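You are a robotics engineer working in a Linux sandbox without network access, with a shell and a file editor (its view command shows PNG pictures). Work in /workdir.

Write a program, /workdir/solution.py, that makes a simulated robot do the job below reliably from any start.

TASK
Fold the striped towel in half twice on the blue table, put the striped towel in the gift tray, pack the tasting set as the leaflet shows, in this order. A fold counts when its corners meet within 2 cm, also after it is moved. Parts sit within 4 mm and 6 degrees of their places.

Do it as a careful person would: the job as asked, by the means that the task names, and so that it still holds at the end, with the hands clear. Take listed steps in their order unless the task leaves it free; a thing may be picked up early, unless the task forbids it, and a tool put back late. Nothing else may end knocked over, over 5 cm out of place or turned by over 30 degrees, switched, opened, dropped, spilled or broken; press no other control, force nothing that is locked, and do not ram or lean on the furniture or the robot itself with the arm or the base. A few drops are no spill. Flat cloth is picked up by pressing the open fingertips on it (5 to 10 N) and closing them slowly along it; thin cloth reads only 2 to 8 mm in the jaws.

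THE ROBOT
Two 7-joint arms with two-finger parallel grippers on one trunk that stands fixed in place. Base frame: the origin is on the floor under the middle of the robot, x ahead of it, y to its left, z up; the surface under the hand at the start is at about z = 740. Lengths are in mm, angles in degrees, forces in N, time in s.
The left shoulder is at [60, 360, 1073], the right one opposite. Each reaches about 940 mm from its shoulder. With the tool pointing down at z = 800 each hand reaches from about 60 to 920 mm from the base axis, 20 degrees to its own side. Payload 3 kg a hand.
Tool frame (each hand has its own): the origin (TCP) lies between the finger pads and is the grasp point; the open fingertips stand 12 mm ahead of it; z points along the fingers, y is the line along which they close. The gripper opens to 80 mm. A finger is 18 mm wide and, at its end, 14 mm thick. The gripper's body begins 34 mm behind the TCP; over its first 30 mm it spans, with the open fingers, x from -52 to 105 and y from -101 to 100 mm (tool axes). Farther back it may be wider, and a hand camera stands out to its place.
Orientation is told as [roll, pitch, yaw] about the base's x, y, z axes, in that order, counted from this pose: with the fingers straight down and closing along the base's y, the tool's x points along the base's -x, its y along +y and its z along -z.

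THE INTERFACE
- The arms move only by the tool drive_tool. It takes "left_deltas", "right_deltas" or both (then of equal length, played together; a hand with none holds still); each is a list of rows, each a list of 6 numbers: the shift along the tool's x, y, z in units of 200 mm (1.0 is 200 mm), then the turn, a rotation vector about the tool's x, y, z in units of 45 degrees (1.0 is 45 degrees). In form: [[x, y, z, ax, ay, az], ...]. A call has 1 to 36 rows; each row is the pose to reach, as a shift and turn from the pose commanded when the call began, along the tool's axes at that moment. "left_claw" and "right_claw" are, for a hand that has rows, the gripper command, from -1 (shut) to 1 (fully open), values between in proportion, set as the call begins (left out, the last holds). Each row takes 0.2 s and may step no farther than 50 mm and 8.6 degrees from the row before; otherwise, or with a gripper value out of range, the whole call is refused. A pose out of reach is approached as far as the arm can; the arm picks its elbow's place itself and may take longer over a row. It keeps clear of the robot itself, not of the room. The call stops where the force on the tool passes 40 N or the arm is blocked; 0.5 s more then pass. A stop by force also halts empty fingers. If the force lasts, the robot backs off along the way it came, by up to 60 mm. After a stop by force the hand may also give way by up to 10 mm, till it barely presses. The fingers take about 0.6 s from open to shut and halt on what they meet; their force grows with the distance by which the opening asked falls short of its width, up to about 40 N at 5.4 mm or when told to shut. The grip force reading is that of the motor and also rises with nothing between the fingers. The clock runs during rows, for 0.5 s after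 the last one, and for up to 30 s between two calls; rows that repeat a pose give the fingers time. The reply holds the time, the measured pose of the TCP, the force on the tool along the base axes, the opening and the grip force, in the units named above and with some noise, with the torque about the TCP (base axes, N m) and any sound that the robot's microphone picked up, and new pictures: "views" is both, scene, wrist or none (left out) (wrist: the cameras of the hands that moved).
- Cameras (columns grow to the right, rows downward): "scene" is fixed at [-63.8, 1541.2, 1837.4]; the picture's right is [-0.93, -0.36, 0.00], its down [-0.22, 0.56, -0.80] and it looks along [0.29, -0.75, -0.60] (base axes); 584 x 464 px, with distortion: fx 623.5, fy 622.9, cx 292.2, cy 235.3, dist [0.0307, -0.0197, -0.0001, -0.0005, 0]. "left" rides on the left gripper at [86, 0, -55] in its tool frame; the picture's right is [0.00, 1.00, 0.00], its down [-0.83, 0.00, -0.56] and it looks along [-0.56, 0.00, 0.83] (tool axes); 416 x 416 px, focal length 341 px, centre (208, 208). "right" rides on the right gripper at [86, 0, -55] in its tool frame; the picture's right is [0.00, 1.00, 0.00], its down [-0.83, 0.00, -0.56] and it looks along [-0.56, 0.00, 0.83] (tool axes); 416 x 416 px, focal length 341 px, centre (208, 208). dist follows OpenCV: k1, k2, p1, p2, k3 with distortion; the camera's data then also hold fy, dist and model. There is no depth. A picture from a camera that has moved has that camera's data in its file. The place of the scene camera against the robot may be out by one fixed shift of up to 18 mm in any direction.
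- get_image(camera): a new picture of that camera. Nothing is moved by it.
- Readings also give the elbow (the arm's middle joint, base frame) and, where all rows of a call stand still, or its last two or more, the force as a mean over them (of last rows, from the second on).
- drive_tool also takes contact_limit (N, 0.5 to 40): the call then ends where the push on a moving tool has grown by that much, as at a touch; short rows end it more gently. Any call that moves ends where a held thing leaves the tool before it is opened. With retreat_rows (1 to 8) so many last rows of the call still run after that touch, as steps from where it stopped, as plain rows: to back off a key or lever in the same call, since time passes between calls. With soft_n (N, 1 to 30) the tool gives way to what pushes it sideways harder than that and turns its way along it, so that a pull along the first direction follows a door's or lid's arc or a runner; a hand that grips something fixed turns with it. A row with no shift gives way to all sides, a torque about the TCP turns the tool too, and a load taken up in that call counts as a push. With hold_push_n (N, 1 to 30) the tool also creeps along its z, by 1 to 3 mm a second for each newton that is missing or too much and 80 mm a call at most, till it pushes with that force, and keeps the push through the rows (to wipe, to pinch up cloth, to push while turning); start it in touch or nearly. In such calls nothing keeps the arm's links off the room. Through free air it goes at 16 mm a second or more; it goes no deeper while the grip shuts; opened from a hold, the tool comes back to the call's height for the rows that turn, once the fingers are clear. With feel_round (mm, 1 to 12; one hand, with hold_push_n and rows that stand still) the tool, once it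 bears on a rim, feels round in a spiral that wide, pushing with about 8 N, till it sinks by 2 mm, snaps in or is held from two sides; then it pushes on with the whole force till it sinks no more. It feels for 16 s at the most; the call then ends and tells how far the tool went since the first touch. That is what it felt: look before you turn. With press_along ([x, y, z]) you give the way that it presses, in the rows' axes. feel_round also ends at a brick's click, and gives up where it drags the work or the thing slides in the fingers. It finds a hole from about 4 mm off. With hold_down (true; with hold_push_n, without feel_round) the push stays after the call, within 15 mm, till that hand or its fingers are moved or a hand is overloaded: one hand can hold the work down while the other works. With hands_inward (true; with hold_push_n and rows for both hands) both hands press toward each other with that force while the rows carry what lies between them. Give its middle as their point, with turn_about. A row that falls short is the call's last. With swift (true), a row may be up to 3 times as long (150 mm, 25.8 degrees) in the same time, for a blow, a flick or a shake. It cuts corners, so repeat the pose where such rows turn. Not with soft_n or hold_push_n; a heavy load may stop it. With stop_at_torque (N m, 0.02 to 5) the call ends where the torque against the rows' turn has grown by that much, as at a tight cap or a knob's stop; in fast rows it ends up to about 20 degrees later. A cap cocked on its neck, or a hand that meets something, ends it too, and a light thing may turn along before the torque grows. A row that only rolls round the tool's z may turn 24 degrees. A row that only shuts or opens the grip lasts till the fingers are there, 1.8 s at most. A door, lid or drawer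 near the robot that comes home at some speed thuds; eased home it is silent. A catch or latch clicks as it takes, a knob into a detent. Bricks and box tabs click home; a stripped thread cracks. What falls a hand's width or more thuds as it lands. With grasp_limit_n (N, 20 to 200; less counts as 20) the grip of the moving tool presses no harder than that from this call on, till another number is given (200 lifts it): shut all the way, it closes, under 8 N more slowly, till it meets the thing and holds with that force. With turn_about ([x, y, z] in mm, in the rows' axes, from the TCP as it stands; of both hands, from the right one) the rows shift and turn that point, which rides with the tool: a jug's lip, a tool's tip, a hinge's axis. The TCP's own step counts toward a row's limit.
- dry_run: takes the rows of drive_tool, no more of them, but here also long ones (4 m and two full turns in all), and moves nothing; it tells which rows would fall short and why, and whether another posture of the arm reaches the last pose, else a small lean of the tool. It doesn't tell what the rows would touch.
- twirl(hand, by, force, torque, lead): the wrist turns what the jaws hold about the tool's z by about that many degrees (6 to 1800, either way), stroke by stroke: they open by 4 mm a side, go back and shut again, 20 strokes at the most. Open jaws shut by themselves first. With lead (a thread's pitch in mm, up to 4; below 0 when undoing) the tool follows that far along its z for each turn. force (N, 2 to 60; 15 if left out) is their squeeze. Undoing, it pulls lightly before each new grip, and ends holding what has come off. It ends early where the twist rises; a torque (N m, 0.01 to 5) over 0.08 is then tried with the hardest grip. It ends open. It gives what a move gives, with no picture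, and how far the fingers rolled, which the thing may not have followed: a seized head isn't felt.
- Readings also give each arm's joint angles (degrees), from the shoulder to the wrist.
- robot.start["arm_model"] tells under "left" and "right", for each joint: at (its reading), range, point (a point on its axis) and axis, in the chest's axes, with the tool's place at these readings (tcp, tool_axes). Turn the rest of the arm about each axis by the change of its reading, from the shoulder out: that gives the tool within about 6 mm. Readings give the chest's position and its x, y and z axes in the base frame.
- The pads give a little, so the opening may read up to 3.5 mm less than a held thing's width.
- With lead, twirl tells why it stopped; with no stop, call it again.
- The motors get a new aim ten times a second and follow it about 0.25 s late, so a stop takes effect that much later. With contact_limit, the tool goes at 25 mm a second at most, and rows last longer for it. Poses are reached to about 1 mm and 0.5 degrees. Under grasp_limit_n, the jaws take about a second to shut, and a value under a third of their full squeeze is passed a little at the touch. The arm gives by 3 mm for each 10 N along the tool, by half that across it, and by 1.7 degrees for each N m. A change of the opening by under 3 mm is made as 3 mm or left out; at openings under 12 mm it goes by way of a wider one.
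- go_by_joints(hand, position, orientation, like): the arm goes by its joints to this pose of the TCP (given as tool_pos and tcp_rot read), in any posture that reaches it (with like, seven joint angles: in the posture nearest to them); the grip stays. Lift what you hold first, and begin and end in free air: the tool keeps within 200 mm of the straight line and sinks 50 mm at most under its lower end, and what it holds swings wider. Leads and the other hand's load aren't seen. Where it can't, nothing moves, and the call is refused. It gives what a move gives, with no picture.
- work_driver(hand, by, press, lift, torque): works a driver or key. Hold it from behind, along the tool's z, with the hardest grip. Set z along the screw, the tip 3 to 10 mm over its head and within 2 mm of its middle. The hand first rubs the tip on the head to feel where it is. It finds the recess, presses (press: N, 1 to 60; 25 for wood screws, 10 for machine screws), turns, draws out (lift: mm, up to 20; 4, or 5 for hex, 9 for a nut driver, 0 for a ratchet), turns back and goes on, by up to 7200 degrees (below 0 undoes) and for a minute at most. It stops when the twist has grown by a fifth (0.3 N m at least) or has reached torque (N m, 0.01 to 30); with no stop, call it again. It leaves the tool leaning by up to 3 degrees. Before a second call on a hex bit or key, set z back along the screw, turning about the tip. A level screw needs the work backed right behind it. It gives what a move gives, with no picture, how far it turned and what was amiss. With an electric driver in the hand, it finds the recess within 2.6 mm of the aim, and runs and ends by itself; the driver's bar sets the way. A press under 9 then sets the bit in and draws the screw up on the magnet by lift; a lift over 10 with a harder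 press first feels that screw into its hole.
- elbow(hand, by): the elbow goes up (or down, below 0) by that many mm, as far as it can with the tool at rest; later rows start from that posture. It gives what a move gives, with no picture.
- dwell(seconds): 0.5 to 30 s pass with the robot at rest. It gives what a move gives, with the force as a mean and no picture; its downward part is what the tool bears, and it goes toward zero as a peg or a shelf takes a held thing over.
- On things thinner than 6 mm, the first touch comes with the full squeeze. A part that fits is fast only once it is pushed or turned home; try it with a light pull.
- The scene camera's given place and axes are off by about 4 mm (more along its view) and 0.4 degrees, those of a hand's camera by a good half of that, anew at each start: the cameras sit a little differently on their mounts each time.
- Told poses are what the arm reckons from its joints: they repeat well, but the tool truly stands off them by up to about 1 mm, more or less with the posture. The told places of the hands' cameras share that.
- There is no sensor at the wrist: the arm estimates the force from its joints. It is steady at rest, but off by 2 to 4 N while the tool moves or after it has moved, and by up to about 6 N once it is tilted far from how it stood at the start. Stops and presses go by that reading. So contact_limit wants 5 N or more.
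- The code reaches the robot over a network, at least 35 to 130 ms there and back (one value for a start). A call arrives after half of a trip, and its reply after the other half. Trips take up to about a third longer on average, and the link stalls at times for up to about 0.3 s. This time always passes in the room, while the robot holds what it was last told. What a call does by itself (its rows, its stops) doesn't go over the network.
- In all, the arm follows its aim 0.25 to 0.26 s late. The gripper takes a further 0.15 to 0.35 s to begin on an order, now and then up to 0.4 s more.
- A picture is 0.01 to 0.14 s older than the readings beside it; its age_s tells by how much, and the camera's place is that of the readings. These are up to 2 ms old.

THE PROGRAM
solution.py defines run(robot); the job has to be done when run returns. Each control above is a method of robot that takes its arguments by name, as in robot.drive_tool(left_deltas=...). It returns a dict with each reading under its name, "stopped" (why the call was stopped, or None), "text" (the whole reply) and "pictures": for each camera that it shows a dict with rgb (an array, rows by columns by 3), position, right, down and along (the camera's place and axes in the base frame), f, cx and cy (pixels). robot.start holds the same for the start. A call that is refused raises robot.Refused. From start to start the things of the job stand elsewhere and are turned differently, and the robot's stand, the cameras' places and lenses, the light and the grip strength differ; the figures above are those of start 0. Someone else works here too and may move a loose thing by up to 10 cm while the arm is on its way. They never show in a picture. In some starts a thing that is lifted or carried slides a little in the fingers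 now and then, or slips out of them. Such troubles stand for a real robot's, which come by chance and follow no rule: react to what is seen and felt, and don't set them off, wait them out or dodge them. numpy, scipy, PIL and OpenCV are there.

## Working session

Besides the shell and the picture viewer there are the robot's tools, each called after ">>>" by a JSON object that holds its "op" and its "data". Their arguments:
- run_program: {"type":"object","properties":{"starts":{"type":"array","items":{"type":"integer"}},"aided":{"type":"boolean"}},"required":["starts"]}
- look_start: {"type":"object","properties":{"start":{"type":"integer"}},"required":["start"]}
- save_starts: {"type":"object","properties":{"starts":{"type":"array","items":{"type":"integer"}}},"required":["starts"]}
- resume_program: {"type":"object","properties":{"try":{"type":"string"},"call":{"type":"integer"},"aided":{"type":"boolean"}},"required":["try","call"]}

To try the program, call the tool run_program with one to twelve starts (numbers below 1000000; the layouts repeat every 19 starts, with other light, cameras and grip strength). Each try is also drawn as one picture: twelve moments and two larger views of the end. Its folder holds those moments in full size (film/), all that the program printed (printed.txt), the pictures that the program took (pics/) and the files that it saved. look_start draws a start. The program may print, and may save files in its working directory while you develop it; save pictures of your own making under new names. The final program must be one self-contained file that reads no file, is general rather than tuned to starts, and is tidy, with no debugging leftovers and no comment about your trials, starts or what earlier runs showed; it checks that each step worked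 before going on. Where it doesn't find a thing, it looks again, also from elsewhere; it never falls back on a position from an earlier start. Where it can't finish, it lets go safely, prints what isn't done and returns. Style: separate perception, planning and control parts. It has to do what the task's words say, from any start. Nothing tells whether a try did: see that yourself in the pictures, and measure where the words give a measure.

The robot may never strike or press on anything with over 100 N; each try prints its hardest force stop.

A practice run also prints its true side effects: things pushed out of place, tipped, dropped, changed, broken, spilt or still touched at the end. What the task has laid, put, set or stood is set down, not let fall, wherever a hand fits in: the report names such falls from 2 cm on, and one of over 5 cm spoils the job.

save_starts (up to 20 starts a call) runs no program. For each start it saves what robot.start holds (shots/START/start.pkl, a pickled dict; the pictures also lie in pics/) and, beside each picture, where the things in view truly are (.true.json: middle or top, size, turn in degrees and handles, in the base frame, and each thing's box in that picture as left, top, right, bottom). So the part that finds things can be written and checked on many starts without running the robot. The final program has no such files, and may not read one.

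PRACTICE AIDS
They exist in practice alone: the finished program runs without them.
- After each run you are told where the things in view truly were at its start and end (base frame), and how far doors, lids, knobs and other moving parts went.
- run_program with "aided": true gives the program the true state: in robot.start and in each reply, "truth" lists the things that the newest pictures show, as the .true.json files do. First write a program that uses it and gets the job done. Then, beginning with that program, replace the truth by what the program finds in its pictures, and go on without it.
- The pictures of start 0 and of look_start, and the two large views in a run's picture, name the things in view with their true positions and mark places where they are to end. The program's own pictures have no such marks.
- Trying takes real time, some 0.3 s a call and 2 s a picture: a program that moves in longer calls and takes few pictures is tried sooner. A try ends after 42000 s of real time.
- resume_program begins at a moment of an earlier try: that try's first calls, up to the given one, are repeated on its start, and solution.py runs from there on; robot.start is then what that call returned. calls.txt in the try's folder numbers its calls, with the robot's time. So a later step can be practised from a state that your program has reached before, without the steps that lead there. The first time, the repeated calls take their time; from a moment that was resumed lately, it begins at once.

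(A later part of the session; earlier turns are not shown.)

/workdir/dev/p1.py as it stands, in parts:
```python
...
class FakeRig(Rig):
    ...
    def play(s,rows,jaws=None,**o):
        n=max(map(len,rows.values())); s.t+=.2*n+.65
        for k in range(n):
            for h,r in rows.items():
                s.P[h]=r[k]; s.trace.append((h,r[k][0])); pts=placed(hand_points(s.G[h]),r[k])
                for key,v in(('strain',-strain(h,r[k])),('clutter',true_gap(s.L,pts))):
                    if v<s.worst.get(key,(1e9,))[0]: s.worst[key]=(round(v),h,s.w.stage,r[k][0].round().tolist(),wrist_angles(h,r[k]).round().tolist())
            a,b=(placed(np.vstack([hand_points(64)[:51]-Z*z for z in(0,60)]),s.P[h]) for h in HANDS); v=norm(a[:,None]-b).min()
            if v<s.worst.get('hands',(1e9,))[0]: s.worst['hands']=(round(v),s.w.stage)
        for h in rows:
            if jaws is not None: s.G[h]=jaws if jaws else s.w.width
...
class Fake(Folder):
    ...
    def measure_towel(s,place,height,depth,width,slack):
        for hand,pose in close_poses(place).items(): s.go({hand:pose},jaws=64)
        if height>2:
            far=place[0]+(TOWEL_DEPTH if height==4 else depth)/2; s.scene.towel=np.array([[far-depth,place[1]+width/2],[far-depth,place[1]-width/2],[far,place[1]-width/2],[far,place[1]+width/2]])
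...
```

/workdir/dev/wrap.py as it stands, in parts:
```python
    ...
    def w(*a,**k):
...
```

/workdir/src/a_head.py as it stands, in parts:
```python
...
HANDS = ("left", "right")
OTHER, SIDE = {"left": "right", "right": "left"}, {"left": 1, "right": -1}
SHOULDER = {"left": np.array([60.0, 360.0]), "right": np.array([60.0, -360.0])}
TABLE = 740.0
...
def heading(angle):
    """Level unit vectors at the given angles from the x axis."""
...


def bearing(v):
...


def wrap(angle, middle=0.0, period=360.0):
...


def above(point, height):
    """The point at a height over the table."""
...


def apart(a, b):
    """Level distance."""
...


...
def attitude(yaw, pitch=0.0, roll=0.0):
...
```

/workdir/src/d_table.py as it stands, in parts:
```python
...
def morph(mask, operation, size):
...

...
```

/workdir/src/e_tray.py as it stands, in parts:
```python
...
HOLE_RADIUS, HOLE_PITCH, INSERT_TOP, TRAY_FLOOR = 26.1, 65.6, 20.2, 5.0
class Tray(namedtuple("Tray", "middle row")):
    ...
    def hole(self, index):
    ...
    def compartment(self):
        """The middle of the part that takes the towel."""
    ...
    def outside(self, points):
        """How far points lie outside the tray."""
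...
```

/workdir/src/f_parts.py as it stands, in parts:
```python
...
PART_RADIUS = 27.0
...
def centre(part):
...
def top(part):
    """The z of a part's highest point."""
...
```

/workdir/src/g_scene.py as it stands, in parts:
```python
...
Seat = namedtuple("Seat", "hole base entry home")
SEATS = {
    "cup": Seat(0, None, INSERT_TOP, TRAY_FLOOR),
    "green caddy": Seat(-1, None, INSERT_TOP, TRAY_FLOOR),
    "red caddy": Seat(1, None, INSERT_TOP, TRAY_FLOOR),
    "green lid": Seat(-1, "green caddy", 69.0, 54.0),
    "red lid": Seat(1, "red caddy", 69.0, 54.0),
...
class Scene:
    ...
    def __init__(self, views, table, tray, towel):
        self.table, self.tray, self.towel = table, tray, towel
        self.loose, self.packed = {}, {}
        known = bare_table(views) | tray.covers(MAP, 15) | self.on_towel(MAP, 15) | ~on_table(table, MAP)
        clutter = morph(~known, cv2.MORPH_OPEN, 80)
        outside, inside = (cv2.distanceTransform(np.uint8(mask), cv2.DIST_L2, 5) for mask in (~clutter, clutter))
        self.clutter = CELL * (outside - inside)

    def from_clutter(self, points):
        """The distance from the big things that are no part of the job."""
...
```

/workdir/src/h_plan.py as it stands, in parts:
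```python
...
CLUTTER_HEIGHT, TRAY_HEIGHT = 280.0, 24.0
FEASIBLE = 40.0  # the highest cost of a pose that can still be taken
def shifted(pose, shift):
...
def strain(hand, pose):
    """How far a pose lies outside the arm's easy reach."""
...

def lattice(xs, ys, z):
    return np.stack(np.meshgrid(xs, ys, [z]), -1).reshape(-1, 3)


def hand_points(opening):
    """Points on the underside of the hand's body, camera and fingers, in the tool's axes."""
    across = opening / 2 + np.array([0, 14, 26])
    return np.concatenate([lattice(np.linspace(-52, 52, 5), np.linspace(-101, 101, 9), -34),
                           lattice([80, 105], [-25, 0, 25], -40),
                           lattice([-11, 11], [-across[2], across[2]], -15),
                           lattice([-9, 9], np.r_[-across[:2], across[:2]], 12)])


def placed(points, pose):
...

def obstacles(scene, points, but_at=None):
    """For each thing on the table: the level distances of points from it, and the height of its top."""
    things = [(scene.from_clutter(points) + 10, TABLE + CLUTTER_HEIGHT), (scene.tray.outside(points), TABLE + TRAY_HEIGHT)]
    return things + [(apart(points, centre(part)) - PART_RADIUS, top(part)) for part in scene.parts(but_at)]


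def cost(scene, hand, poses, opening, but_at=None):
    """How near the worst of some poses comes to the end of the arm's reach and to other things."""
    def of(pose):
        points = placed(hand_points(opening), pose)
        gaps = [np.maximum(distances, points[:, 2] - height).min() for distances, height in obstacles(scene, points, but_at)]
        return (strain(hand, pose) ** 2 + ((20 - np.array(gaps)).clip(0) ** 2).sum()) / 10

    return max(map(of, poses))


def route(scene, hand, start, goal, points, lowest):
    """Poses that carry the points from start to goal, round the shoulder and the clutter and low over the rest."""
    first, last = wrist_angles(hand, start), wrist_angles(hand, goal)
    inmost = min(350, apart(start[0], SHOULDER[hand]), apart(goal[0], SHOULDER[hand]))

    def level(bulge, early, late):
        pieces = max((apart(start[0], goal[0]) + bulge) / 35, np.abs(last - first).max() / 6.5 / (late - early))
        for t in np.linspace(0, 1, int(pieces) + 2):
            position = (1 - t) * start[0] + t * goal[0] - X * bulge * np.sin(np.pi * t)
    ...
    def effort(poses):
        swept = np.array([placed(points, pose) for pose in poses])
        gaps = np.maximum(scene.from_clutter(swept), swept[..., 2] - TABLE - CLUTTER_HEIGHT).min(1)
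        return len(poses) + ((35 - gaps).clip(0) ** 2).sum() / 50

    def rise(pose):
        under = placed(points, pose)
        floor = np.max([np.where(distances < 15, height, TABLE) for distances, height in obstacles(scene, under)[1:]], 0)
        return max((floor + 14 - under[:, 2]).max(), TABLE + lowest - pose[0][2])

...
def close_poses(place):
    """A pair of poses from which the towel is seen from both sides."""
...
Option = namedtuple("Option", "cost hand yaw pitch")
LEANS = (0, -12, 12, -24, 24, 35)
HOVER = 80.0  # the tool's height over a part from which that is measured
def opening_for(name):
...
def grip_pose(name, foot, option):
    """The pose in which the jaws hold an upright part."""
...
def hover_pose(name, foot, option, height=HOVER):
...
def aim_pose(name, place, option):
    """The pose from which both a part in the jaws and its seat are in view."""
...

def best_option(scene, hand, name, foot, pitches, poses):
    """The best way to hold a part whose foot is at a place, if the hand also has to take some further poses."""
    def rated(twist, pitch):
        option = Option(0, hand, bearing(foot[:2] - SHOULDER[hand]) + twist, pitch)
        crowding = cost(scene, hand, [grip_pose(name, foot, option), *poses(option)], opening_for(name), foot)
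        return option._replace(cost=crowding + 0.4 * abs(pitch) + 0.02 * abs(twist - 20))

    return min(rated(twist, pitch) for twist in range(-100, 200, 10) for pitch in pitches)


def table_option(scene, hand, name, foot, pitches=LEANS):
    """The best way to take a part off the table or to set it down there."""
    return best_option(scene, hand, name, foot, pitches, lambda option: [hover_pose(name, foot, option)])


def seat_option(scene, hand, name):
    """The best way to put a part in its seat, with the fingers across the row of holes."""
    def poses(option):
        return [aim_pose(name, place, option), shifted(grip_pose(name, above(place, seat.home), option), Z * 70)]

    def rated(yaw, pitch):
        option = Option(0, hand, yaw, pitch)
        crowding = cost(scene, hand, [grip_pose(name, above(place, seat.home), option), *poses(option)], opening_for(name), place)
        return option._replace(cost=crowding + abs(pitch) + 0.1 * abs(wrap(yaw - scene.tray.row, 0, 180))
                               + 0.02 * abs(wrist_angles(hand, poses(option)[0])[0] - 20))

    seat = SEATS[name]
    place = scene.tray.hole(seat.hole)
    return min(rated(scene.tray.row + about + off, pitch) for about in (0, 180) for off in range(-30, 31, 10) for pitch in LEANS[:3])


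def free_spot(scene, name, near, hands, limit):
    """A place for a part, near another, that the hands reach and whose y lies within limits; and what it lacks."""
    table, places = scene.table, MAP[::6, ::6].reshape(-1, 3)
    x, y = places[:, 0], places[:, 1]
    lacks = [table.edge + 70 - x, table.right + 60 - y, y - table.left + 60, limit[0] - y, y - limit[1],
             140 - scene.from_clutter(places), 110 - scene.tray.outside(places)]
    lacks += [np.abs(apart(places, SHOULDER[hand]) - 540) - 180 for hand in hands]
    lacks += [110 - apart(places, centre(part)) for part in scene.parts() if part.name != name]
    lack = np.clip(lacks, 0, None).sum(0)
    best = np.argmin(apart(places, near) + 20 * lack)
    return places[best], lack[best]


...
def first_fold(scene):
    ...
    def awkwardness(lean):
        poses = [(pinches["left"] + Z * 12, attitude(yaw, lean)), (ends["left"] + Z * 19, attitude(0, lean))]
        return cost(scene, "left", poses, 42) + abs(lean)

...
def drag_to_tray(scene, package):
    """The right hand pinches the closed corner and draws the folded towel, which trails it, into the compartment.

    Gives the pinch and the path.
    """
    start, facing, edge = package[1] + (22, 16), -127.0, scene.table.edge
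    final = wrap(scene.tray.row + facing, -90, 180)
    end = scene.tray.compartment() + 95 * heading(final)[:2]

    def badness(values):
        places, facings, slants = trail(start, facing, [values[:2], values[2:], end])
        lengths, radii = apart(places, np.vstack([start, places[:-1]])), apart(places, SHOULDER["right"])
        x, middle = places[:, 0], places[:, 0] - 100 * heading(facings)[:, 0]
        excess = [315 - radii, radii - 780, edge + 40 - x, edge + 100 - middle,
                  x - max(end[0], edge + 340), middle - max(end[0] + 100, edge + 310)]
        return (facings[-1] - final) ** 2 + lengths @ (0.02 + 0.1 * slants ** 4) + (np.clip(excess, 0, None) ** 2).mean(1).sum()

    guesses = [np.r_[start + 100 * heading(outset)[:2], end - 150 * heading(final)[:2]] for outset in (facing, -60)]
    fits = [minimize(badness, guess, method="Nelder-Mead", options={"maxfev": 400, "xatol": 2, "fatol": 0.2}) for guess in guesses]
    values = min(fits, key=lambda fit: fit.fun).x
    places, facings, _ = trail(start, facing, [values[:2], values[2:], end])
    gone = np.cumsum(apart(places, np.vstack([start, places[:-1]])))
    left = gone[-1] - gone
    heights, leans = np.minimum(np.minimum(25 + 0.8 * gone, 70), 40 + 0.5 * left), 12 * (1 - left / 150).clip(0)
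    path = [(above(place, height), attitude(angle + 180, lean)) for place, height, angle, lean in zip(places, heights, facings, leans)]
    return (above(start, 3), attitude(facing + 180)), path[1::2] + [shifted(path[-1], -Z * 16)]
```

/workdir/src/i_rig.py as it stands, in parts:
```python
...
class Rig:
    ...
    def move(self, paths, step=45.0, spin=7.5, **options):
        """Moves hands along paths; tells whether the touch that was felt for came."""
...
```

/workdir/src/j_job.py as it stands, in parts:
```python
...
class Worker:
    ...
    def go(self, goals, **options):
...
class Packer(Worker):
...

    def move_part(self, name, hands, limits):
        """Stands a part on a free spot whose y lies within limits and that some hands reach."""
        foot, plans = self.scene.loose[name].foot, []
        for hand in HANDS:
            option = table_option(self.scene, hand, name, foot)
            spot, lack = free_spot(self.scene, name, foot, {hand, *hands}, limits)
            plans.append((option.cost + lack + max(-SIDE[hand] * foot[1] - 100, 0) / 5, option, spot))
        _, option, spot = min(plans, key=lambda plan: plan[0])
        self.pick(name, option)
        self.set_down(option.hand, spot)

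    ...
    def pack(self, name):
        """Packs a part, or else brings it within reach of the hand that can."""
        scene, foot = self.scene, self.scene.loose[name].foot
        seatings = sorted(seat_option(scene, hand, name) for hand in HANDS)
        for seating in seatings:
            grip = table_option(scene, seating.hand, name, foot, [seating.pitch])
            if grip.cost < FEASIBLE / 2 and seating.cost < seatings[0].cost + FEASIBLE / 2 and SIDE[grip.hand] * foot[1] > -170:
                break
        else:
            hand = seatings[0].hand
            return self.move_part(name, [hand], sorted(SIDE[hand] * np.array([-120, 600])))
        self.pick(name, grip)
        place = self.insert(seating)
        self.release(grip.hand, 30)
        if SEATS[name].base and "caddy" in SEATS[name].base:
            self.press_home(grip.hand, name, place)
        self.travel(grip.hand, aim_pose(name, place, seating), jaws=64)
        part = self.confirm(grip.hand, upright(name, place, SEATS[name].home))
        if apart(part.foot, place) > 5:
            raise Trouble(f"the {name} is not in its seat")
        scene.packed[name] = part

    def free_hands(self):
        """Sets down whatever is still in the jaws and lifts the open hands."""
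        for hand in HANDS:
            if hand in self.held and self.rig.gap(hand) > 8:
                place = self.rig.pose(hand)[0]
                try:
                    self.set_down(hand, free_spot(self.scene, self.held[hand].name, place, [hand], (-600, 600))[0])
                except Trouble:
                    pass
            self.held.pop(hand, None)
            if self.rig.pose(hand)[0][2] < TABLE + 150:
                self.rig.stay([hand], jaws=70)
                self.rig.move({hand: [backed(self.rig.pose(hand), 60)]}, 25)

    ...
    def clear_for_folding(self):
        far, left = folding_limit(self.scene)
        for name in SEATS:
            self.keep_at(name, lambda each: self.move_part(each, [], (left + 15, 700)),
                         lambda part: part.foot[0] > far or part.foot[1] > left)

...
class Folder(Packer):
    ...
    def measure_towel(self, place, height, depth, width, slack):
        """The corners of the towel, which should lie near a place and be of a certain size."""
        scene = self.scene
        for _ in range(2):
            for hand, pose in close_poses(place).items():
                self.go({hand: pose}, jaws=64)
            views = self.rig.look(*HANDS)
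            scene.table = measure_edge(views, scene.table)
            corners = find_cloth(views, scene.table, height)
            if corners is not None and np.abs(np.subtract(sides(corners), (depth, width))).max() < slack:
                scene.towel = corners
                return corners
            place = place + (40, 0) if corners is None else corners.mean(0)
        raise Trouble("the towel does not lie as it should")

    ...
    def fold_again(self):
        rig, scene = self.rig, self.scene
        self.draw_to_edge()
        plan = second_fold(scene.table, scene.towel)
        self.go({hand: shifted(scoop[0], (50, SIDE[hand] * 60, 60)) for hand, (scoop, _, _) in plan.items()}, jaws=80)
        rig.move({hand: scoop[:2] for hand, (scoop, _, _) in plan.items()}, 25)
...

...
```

View /workdir/tmp/a.png

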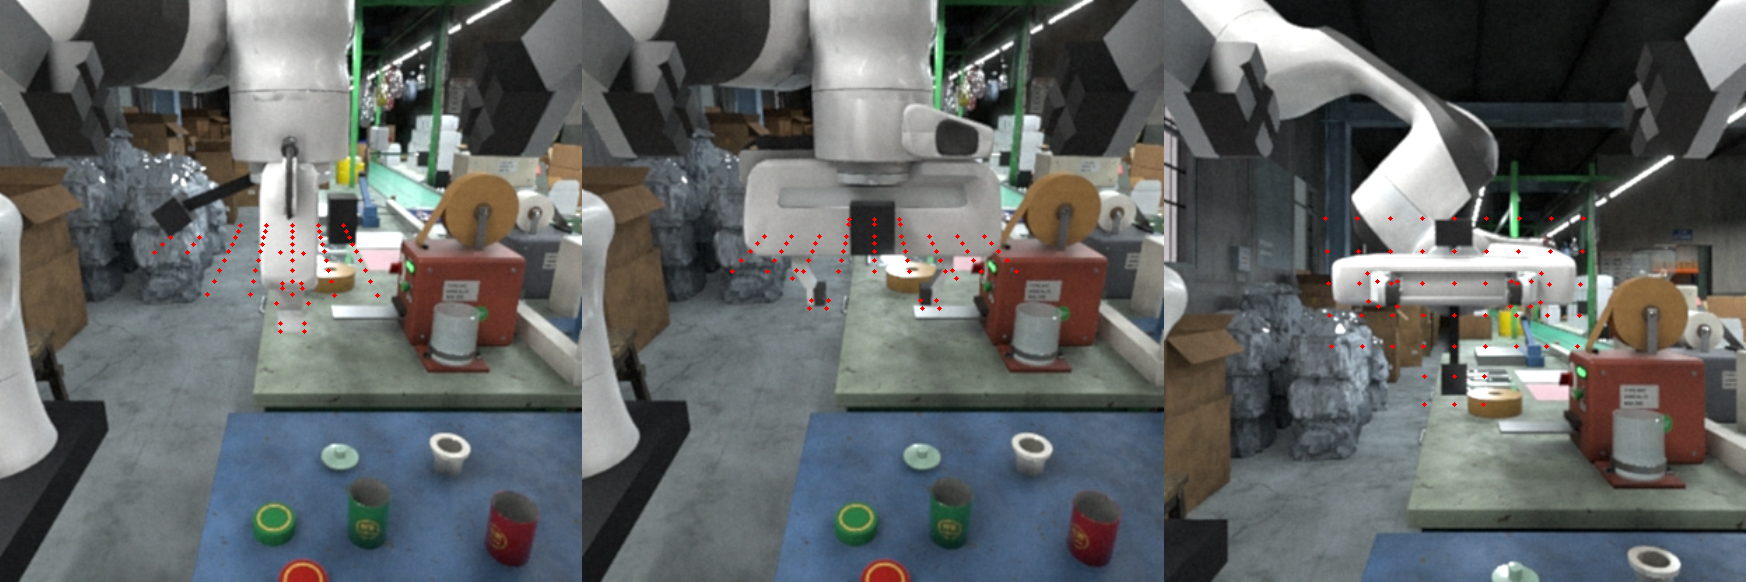

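```bash
cd /workdir; python3 - <<'E'
def sub(f,a,b,n=1):
    s=open(f).read(); assert s.count(a)>=1,(f,a); open(f,'w').write(s.replace(a,b))
P='src/h_plan.py'
sub(P,'''    return np.concatenate([lattice(np.linspace(-52, 52, 5), np.linspace(-101, 101, 9), -34),
                           lattice([80, 105], [-25, 0, 25], -40),
''','''    return np.concatenate([lattice([-26, 0, 26], np.linspace(-101, 101, 9), -36),
                           lattice([-52], [-16, 16], -33), lattice([65, 85, 105], [-14, 14], -42),
''')
s=open(P).read(); a=s.index('def seat_option'); b=s.index('def free_spot')
s=s[:a]+'''def seat_option(scene, hand, name):
    """The best way to put a part in its seat."""
    def rated(twist, pitch):
        option = Option(0, hand, bearing(place - SHOULDER[hand]) + twist, pitch)
        home = grip_pose(name, above(place, seat.home), option)
        crowding = cost(scene, hand, [home, shifted(home, Z * 70), aim_pose(name, place, option)], opening_for(name) - 4, place)
        return option._replace(cost=crowding + abs(pitch) + 0.05 * abs(wrap(option.yaw - scene.tray.row, 0, 180)) + 0.02 * abs(twist - 20))

    seat = SEATS[name]
    place = scene.tray.hole(seat.hole)
    return min(rated(twist, pitch) for twist in TWISTS for pitch in LEANS[:3])


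'''+s[b:]
a=s.index('def best_option'); b=s.index('def seat_option')
s=s[:a]+'''def table_option(scene, hand, name, foot, pitches=LEANS):
    """The best way to take a part off the table or to set it down there."""
    def rated(twist, pitch):
        option = Option(0, hand, bearing(foot[:2] - SHOULDER[hand]) + twist, pitch)
        crowding = cost(scene, hand, [grip_pose(name, foot, option), hover_pose(name, foot, option)], opening_for(name), foot)
        return option._replace(cost=crowding + 0.4 * abs(pitch) + 0.02 * abs(twist - 20) + overreach(hand, foot))

    return min(rated(twist, pitch) for twist in TWISTS for pitch in pitches)


'''+s[b:]
s=s.replace('LEANS = (0, -12, 12, -24, 24, 35)','TWISTS, LEANS = range(-100, 200, 10), (0, -12, 12, -24, 24, 35)')
s=s.replace('''def lattice(xs''','''def overreach(hand, places):
    """How far places lie too deep in the other arm's half."""
    return np.maximum(-SIDE[hand] * places[..., 1] - 150, 0)


def lattice(xs''')
s=s.replace('''def free_spot(scene, name, near, hands, limit):
    """A place for a part, near another, that the hands reach and whose y lies within limits; and what it lacks."""''','''def free_spot(scene, name, near, hands, least_y=-np.inf):
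    """A place for a part, as near to another as may be, that some hands reach; and what it lacks."""''')
s=s.replace("limit[0] - y, y - limit[1],","least_y - y,")
s=s.replace('''    lacks += [np.abs(apart(places, SHOULDER[hand]) - 540) - 180 for hand in hands]
''','''    lacks += [np.abs(apart(places, SHOULDER[hand]) - 540) - 180 for hand in hands]
    lacks += [overreach(hand, places - SIDE[hand] * Y * 30) for hand in hands]
''')
s=s.replace('''    end = scene.tray.compartment() + 95 * heading(final)[:2]
''','''    ends = [scene.tray.compartment() + reach * heading(final)[:2] for reach in (95, 88, 81)]
    end = min(ends, key=lambda place: cost(scene, "right", [(above(place, 60), attitude(final + 180, 12))], 36) // 10)
''')
open(P,'w').write(s)
sub('src/g_scene.py','''        clutter = morph(~known, cv2.MORPH_OPEN, 80)
''','''        clutter = morph(morph(~known, cv2.MORPH_OPEN, 80), cv2.MORPH_DILATE, 36) & ~known
''')
J='src/j_job.py'
sub(J,'''    def move_part(self, name, hands, limits):
        """Stands a part on a free spot whose y lies within limits and that some hands reach."""''','''    def move_part(self, name, hands=(), least_y=-np.inf):
        """Stands a part on a free spot that some hands reach."""''')
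sub(J,'{hand, *hands}, limits)','{hand, *hands}, least_y)')
sub(J,'option.cost + lack + max(-SIDE[hand] * foot[1] - 100, 0) / 5,','option.cost + lack,')
sub(J,''' and SIDE[grip.hand] * foot[1] > -170:''',':')
sub(J,'''            hand = seatings[0].hand
            return self.move_part(name, [hand], sorted(SIDE[hand] * np.array([-120, 600])))''','''            return self.move_part(name, [seatings[0].hand])''')
sub(J,'place, [hand], (-600, 600))[0])','place, [hand])[0])')
sub(J,'self.move_part(each, [], (left + 15, 700))','self.move_part(each, least_y=left + 15)')
sub(J,'self.go({hand: shifted(scoop[0], (50, SIDE[hand] * 60, 60)) for hand, (scoop, _, _) in plan.items()}, jaws=80)','rig.move({hand: [shifted(scoop[0], (70, SIDE[hand] * 30, 50))] for hand, (scoop, _, _) in plan.items()}, jaws=80)')
sub('dev/p1.py','hand_points(64)[:51]','hand_points(64)[:35]')
sub('dev/p1.py',"(round(v),s.w.stage)","(round(v),s.w.stage,[s.P[h][0].round().tolist() for h in HANDS])")
E
rm tmp/scene[0-9]*.pkl; timeout 570 python3 dev/p1.py | cut -c1-700 | sed 's/ 20\/0 c0//g'
```

```text
1 [83, 122, 168, 194, 552] cpu 11 {'strain': (-51, 'right', 'fold_again', [249.0, -97.0, 782.0], [36.0, 0.0, -32.0]), 'clutter': (8, 'right', 'lay_in_tray', [650.0, -530.0, 804.0], [165.0, 12.0, 0.0]), 'hands': (23, 'fold_again', [[320.0, 124.0, 1057.0], [297.0, -110.0, 997.0]])}
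    cup:l 60/0 c0 green caddy:l red caddy:l red lid:l 80/0 c3 infuser:l || || || || cup:l 40/0 c0 cup:r IN -177/0 c11 | green caddy:l green caddy:r IN 174/0 c1 | red caddy:l red caddy:r IN -177/0 c2 | green lid:l green lid:r IN 174/0 c1 | red lid:l red lid:r IN -177/0 c1 | infuser:l infuser:r IN -177/0 c1 | cup lid:l cup lid:r IN -177/0 c1 | ||
3 [30, 69, 114, 140, 479] cpu 9 {'strain': (-33, 'right', 'fold_again', [300.0, -97.0, 782.0], [42.0, 0.0, -32.0]), 'clutter': (61, 'left', 'pack_set', [685.0, 220.0, 790.0], [20.0, 0.0, 0.0]), 'hands': (22, 'fold_again', [[371.0, 124.0, 1057.0], [348.0, -110.0, 997.0]])}
    cup:l red lid:l || || || || cup:l cup:r IN -170/0 c12 | green caddy:l green caddy:r IN 125/0 c29 | red caddy:l red caddy:r IN 174/0 c1 | green lid:l 40/0 c0 green lid:r IN 125/0 c31 | red lid:l 10/0 c0 red lid:r IN 174/0 c1 | infuser:l infuser:r IN -170/0 c2 | cup lid:l cup lid:r IN -170/0 c2 | ||
4 [34, 72, 118, 141, 460] cpu 9 {'strain': (-10, 'right', 'fold_again', [345.0, -97.0, 782.0], [47.0, 0.0, -32.0]), 'clutter': (32, 'left', 'pack_set', [812.0, 187.0, 797.0], [-28.0, -12.0, -0.0]), 'hands': (22, 'fold_again', [[417.0, 124.0, 1057.0], [394.0, -110.0, 997.0]])}
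    green caddy:l red lid:l || || || || cup:l -30/-12 c5 cup:r IN -4/0 c11 | green caddy:l green caddy:r IN -3/0 c1 | red caddy:l red caddy:r IN -5/0 c1 | green lid:l green lid:r IN -3/0 c1 | red lid:l red lid:r IN -5/0 c1 | infuser:l infuser:r IN -4/0 c1 | cup lid:l cup lid:r IN -4/0 c1 | ||
6 [17, 55, 101, 124, 461] cpu 8 {'strain': (-8, 'left', 'fold_once', [667.0, -132.0, 779.0], [39.0, 0.0, 0.0]), 'hands': (22, 'fold_again', [[422.0, 124.0, 1057.0], [398.0, -110.0, 997.0]])}
    red caddy:l || || || || cup:l cup:r IN -179/0 c10 | green caddy:l green caddy:r IN -177/0 c0 | red caddy:l red caddy:r IN 178/0 c0 | green lid:l 60/0 c0 green lid:r IN -177/0 c0 | red lid:l red lid:r IN 178/0 c0 | infuser:l infuser:r IN -179/0 c0 | cup lid:l cup lid:r IN -179/0 c0 | ||
10 [0, 37, 83, 110, 461] cpu 8 {'strain': (-7, 'left', 'fold_again', [348.0, 95.0, 782.0], [-47.0, 0.0, 32.0]), 'hands': (15, 'fold_again', [[419.0, 168.0, 1057.0], [392.0, -56.0, 989.0]])}
    || || || || cup:l cup:r IN -2/0 c11 | green caddy:l 0/-12 c7 green caddy:r IN 2/0 c2 | red caddy:l red caddy:r IN -167/0 c3 | green lid:l green lid:r IN 2/0 c1 | red lid:l 40/0 c0 red lid:r IN -167/0 c2 | infuser:l infuser:r IN -2/0 c1 | cup lid:l cup lid:r IN -2/0 c1 | ||
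11 [0, 37, 83, 104, 334] cpu 4 {'strain': (-61, 'left', 'fold_again', [248.0, 107.0, 782.0], [-37.0, 0.0, 32.0]), 'clutter': (40, 'left', 'pack_set', [631.0, 354.0, 804.0], [-15.0, 0.0, 0.0]), 'hands': (23, 'fold_again', [[320.0, 179.0, 1057.0], [297.0, -55.0, 997.0]])}
    || || || || cup:l IN -178/0 c11 | green caddy:l IN -173/0 c2 | red caddy:l -20/0 c0 IN -3/0 c1 | green lid:l 30/0 c7 IN -173/0 c1 | red lid:l 10/0 c0 IN -3/0 c1 | infuser:l 20/24 c9 infuser:l IN -178/0 c1 | cup lid:l IN -178/0 c1 | ||
13 [53, 93, 139, 165, 509] cpu 9 {'strain': (-3, 'left', 'fold_once', [718.0, -132.0, 779.0], [37.0, -16.0, 0.0]), 'hands': (15, 'fold_again', [[470.0, 124.0, 1057.0], [443.0, -100.0, 989.0]])}
    cup:l 20/-24 c9 red caddy:l red lid:l 90/0 c1 || || || || cup:l cup:r IN -116/0 c15 | green caddy:l green caddy:r 20/-12 c4 IN 118/-12 c48 | red caddy:l red caddy:r IN -170/0 c2 | green lid:l green lid:r 20/-12 c4 IN 118/-12 c46 | red lid:l -10/0 c0 red lid:r IN -170/0 c2 | infuser:l infuser:r IN 13/0 c28 | cup lid:l cup lid:r IN 13/0 c28 | ||
14 [0, 39, 84, 106, 435] cpu 8 {'strain': (-51, 'right', 'fold_again', [250.0, -97.0, 782.0], [36.0, 0.0, -32.0]), 'clutter': (4, 'left', 'pack_set', [662.0, 255.0, 797.0], [58.0, 0.0, 0.0]), 'hands': (23, 'fold_again', [[321.0, 124.0, 1057.0], [298.0, -110.0, 997.0]])}
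    || || || || cup:l cup:r 30/0 c0 IN 175/0 c10 | green caddy:l green caddy:r IN 178/0 c0 | red caddy:l red caddy:r IN -178/0 c0 | green lid:l green lid:r IN 178/0 c0 | red lid:l red lid:r IN -178/0 c0 | infuser:l 60/0 c0 infuser:r IN 175/0 c0 | cup lid:l cup lid:r IN 175/0 c0 | ||
15 [83, 123, 168, 195, 550] cpu 10 {'strain': (-51, 'right', 'fold_again', [250.0, -97.0, 782.0], [36.0, 0.0, -32.0]), 'clutter': (22, 'right', 'pack_set', [619.0, -573.0, 821.0], [-60.0, 0.0, 0.0]), 'hands': (23, 'fold_again', [[321.0, 124.0, 1057.0], [298.0, -110.0, 997.0]])}
    cup:l green caddy:l red caddy:l red lid:l infuser:l 30/0 c0 || || || || cup:l 10/0 c0 cup:r IN 3/0 c11 | green caddy:l green caddy:r IN 0/0 c1 | red caddy:l red caddy:r IN -1/0 c1 | green lid:l green lid:r IN 0/0 c1 | red lid:l 10/0 c0 red lid:r IN -1/0 c1 | infuser:l infuser:r IN 3/0 c1 | cup lid:l 20/12 c4 cup lid:r IN 3/0 c1 | ||
16 [0, 38, 83, 109, 428] cpu 7 {'strain': (-51, 'right', 'fold_again', [250.0, -97.0, 782.0], [36.0, 0.0, -32.0]), 'clutter': (32, 'left', 'pack_set', [675.0, 238.0, 781.0], [20.0, 0.0, 0.0]), 'hands': (23, 'fold_again', [[322.0, 124.0, 1057.0], [299.0, -110.0, 997.0]])}
    || || || || cup:l cup:r 30/0 c0 IN 175/0 c11 | green caddy:l green caddy:r IN -178/0 c1 | red caddy:l red caddy:r IN -151/0 c3 | green lid:l green lid:r IN -178/0 c1 | red lid:l 20/12 c4 red lid:r IN -151/0 c3 | infuser:l infuser:r IN 175/0 c1 | cup lid:l cup lid:r IN 175/0 c1 | ||
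17 [63, 102, 148, 175, 507] cpu 9 {'strain': (-8, 'right', 'fold_again', [351.0, -97.0, 782.0], [48.0, 0.0, -32.0]), 'hands': (22, 'fold_again', [[422.0, 124.0, 1057.0], [399.0, -110.0, 997.0]])}
    cup:l red lid:l infuser:l cup lid:l 40/0 c0 || || || || cup:l cup:r IN 176/0 c11 | green caddy:l green caddy:r IN -158/0 c2 | red caddy:l red caddy:r IN -179/0 c1 | green lid:l green lid:r IN -158/0 c2 | red lid:l red lid:r IN -179/0 c1 | infuser:l infuser:r IN 176/0 c1 | cup lid:l cup lid:r IN 176/0 c1 | ||
18 [17, 56, 102, 125, 425] cpu 7 {'strain': (-4, 'left', 'pack_set', [535.0, -314.0, 895.0], [-10.0, -12.0, -0.0]), 'clutter': (37, 'left', 'clear_for_folding', [798.0, 192.0, 792.0], [20.0, -12.0, 0.0]), 'hands': (15, 'fold_again', [[470.0, 179.0, 1057.0], [443.0, -45.0, 989.0]])}
    red caddy:l 20/-12 c5 || || || || cup:l cup:r IN -6/0 c11 | green caddy:l -10/-12 c5 green caddy:r IN -173/0 c2 | red caddy:l 20/-12 c4 IN -172/-12 c14 | green lid:l green lid:r IN -173/0 c1 | red lid:l 20/-12 c4 IN -172/-12 c14 | infuser:l infuser:r IN -6/0 c1 | cup lid:l cup lid:r IN -6/0 c1 | ||
```

```bash
cd /workdir; cat > dev/ed.py <<'E'
def sub(f,a,b):
    f='/workdir/'+f; s=open(f).read(); assert s.count(a)>=1,(f,a); open(f,'w').write(s.replace(a,b))
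def cut(f,a,b,new):
    f='/workdir/'+f; s=open(f).read(); i=s.index(a); j=s.index(b,i) if b else len(s); open(f,'w').write(s[:i]+new+s[j:])
E
python3 - <<'E'
exec(open('/workdir/dev/ed.py').read())
P='src/h_plan.py'; J='src/j_job.py'
cut(P,'def obstacles','def route','''def obstacles(scene, points, but_at=None):
    """For the tray and each part: the level distances of points from it, and the z of its top."""
    parts = [(apart(points, centre(part)) - PART_RADIUS, top(part)) for part in scene.parts(but_at)]
    return [(scene.tray.outside(points), TABLE + TRAY_HEIGHT), *parts]


def clutter_gap(scene, points):
    return np.maximum(scene.from_clutter(points), points[..., 2] - TABLE - CLUTTER_HEIGHT).min(-1)


def cost(scene, hand, poses, opening, but_at=None):
    """How near the worst of some poses comes to other things and to the end of the arm's reach."""
    def of(pose):
        points = placed(hand_points(opening), pose)
        gaps = [np.maximum(distances, points[:, 2] - height).min() for distances, height in obstacles(scene, points, but_at)]
        shares = [strain(hand, pose) / 20, 1 - clutter_gap(scene, points) / 20, *(1 - np.array(gaps) / 11)]
        return FEASIBLE * (np.clip(shares, 0, None) ** 2).sum()

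    return max(map(of, poses))


''')
sub(P,'''        swept = np.array([placed(points, pose) for pose in poses])
        gaps = np.maximum(scene.from_clutter(swept), swept[..., 2] - TABLE - CLUTTER_HEIGHT).min(1)
        return len(poses) + ((35 - gaps).clip(0) ** 2).sum() / 50
''','''        gaps = clutter_gap(scene, np.array([placed(points, pose) for pose in poses]))
        return len(poses) + ((30 - gaps).clip(0) ** 2).sum() / 15
''')
sub(P,'obstacles(scene, under)[1:]]','obstacles(scene, under)]')
sub(P,'return cost(scene, "left", poses, 42) + abs(lean)','return max(strain("left", pose) ** 2 / 10 - min(clutter_gap(scene, placed(hand_points(42), pose)), 0) for pose in poses) - lean')
sub(J,'''            for hand, pose in close_poses(place).items():
                self.go({hand: pose}, jaws=64)
''','''            self.go(close_poses(place), jaws=64)
''')
sub('dev/p1.py','for hand,pose in close_poses(place).items(): s.go({hand:pose},jaws=64)','s.go(close_poses(place),jaws=64)')
sub('src/g_scene.py','''    "cup": Seat(0, None, INSERT_TOP, TRAY_FLOOR),
''','')
sub('src/g_scene.py','''    "green lid": Seat(-1''','''    "cup": Seat(0, None, INSERT_TOP, TRAY_FLOOR),
    "green lid": Seat(-1''')
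E
timeout 570 python3 dev/p1.py | cut -c1-700 | sed -E 's/ -?[0-9]+\/0 c[0-3]\b//g; s/(green |red )?(caddy|cup|lid|infuser|cup lid):l (green |red )?(caddy|cup|lid|infuser|cup lid):r IN \| //g'
```

```text
1 [81, 117, 157, 183, 529] cpu 9 {'strain': (-51, 'right', 'fold_again', [249.0, -97.0, 782.0], [36.0, 0.0, -32.0]), 'clutter': (8, 'right', 'lay_in_tray', [650.0, -530.0, 804.0], [165.0, 12.0, 0.0]), 'hands': (23, 'fold_again', [[320.0, 124.0, 1057.0], [297.0, -110.0, 997.0]])}
    green caddy:l red caddy:l cup:l red lid:l infuser:l || || || || ||
3 [30, 65, 105, 131, 463] cpu 7 {'strain': (-33, 'right', 'fold_again', [300.0, -97.0, 782.0], [42.0, 0.0, -32.0]), 'clutter': (54, 'right', 'pack_set', [637.0, -254.0, 778.0], [88.0, 0.0, 0.0]), 'hands': (22, 'fold_again', [[371.0, 124.0, 1057.0], [348.0, -110.0, 997.0]])}
    cup:l red lid:l || || || || green caddy:l green caddy:r IN 105/0 c16 | cup:l cup:r IN -160/0 c9 | green lid:l green lid:r 20/-12 c4 IN 125/-12 c23 | infuser:l infuser:r IN -160/0 c9 | cup lid:l cup lid:r IN -130/0 c5 | ||
4 [34, 68, 109, 132, 451] cpu 7 {'strain': (-10, 'right', 'fold_again', [345.0, -97.0, 782.0], [47.0, 0.0, -32.0]), 'clutter': (32, 'left', 'pack_set', [812.0, 187.0, 797.0], [-37.0, -12.0, 0.0]), 'hands': (22, 'fold_again', [[417.0, 124.0, 1057.0], [394.0, -110.0, 997.0]])}
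    green caddy:l red lid:l || || || || cup:l -40/-12 c6 cup:r IN | ||
6 [17, 51, 91, 115, 449] cpu 7 {'strain': (-8, 'left', 'fold_once', [667.0, -132.0, 779.0], [39.0, 0.0, 0.0]), 'hands': (22, 'fold_again', [[422.0, 124.0, 1057.0], [398.0, -110.0, 997.0]])}
    red caddy:l || || || || ||
10 [0, 33, 73, 100, 442] cpu 6 {'strain': (-7, 'left', 'fold_again', [348.0, 95.0, 782.0], [-47.0, 0.0, 32.0]), 'hands': (45, 'fold_again', [[568.0, 100.0, 918.0], [568.0, -49.0, 918.0]])}
    || || || || green caddy:l 130/24 c11 green caddy:r IN | red caddy:l red caddy:r IN 42/0 c5 | red lid:l red lid:r IN 42/0 c5 | ||
11 [0, 33, 74, 95, 323] cpu 3 {'strain': (-61, 'left', 'fold_again', [248.0, 107.0, 782.0], [-37.0, 0.0, 32.0]), 'clutter': (40, 'left', 'pack_set', [631.0, 354.0, 804.0], [-15.0, 0.0, 0.0]), 'hands': (23, 'fold_again', [[320.0, 179.0, 1057.0], [297.0, -55.0, 997.0]])}
    || || || || green caddy:l IN | red caddy:l IN | cup:l IN | green lid:l IN | red lid:l IN | infuser:l 20/24 c9 infuser:l IN | cup lid:l IN | ||
13 [50, 86, 126, 152, 509] cpu 9 {'strain': (-3, 'left', 'fold_once', [718.0, -132.0, 779.0], [37.0, -16.0, 0.0]), 'hands': (45, 'fold_again', [[619.0, 57.0, 918.0], [619.0, -92.0, 918.0]])}
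    red caddy:l cup:l 20/-24 c9 red lid:l || || || || green caddy:l green caddy:r 20/-12 c4 IN 118/-12 c67 | cup:l cup:r 20/-12 c4 IN 133/-12 c34 | green lid:l green lid:r 20/-12 c4 IN 118/-12 c67 | infuser:l infuser:r 20/-12 c4 IN 133/-12 c34 | cup lid:l cup lid:r 20/-12 c4 IN 123/-12 c26 | ||
14 [0, 34, 74, 96, 424] cpu 8 {'strain': (-51, 'right', 'fold_again', [250.0, -97.0, 782.0], [36.0, 0.0, -32.0]), 'clutter': (6, 'right', 'fold_again', [532.0, -92.0, 772.0], [60.0, 0.0, 22.0]), 'hands': (23, 'fold_again', [[321.0, 124.0, 1057.0], [298.0, -110.0, 997.0]])}
    || || || || ||
15 [85, 122, 162, 188, 544] cpu 10 {'strain': (-51, 'right', 'fold_again', [250.0, -97.0, 782.0], [36.0, 0.0, -32.0]), 'clutter': (22, 'right', 'pack_set', [619.0, -573.0, 821.0], [-60.0, 0.0, 0.0]), 'hands': (23, 'fold_again', [[321.0, 124.0, 1057.0], [298.0, -110.0, 997.0]])}
    green caddy:l red caddy:l cup:l red lid:l infuser:l 40/-12 c5 || || || || cup lid:l 20/12 c4 cup lid:r IN | ||
16 [0, 33, 73, 99, 418] cpu 7 {'strain': (-51, 'right', 'fold_again', [250.0, -97.0, 782.0], [36.0, 0.0, -32.0]), 'clutter': (48, 'left', 'pack_set', [675.0, 238.0, 781.0], [10.0, 0.0, 0.0]), 'hands': (23, 'fold_again', [[322.0, 124.0, 1057.0], [299.0, -110.0, 997.0]])}
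    || || || || red caddy:l red caddy:r IN 78/0 c4 | red lid:l 20/12 c4 red lid:r IN -151/0 c6 | ||
17 [62, 97, 138, 164, 493] cpu 9 {'strain': (-8, 'right', 'fold_again', [351.0, -97.0, 782.0], [48.0, 0.0, -32.0]), 'hands': (22, 'fold_again', [[422.0, 124.0, 1057.0], [399.0, -110.0, 997.0]])}
    cup:l red lid:l infuser:l cup lid:l || || || || green lid:l green lid:r IN 131/0 c6 | ||
18 [17, 52, 92, 115, 415] cpu 6 {'strain': (-4, 'left', 'pack_set', [535.0, -314.0, 895.0], [-10.0, -12.0, -0.0]), 'clutter': (40, 'left', 'pack_set', [858.0, 424.0, 792.0], [-10.0, -12.0, 0.0]), 'hands': (45, 'fold_again', [[619.0, 112.0, 918.0], [619.0, -37.0, 918.0]])}
    red caddy:l 10/-24 c9 || || || || green caddy:l -10/-12 c5 green caddy:r IN | red caddy:l 20/-12 c4 IN -172/-12 c14 | red lid:l 20/-12 c4 IN -172/-12 c14 | ||
```

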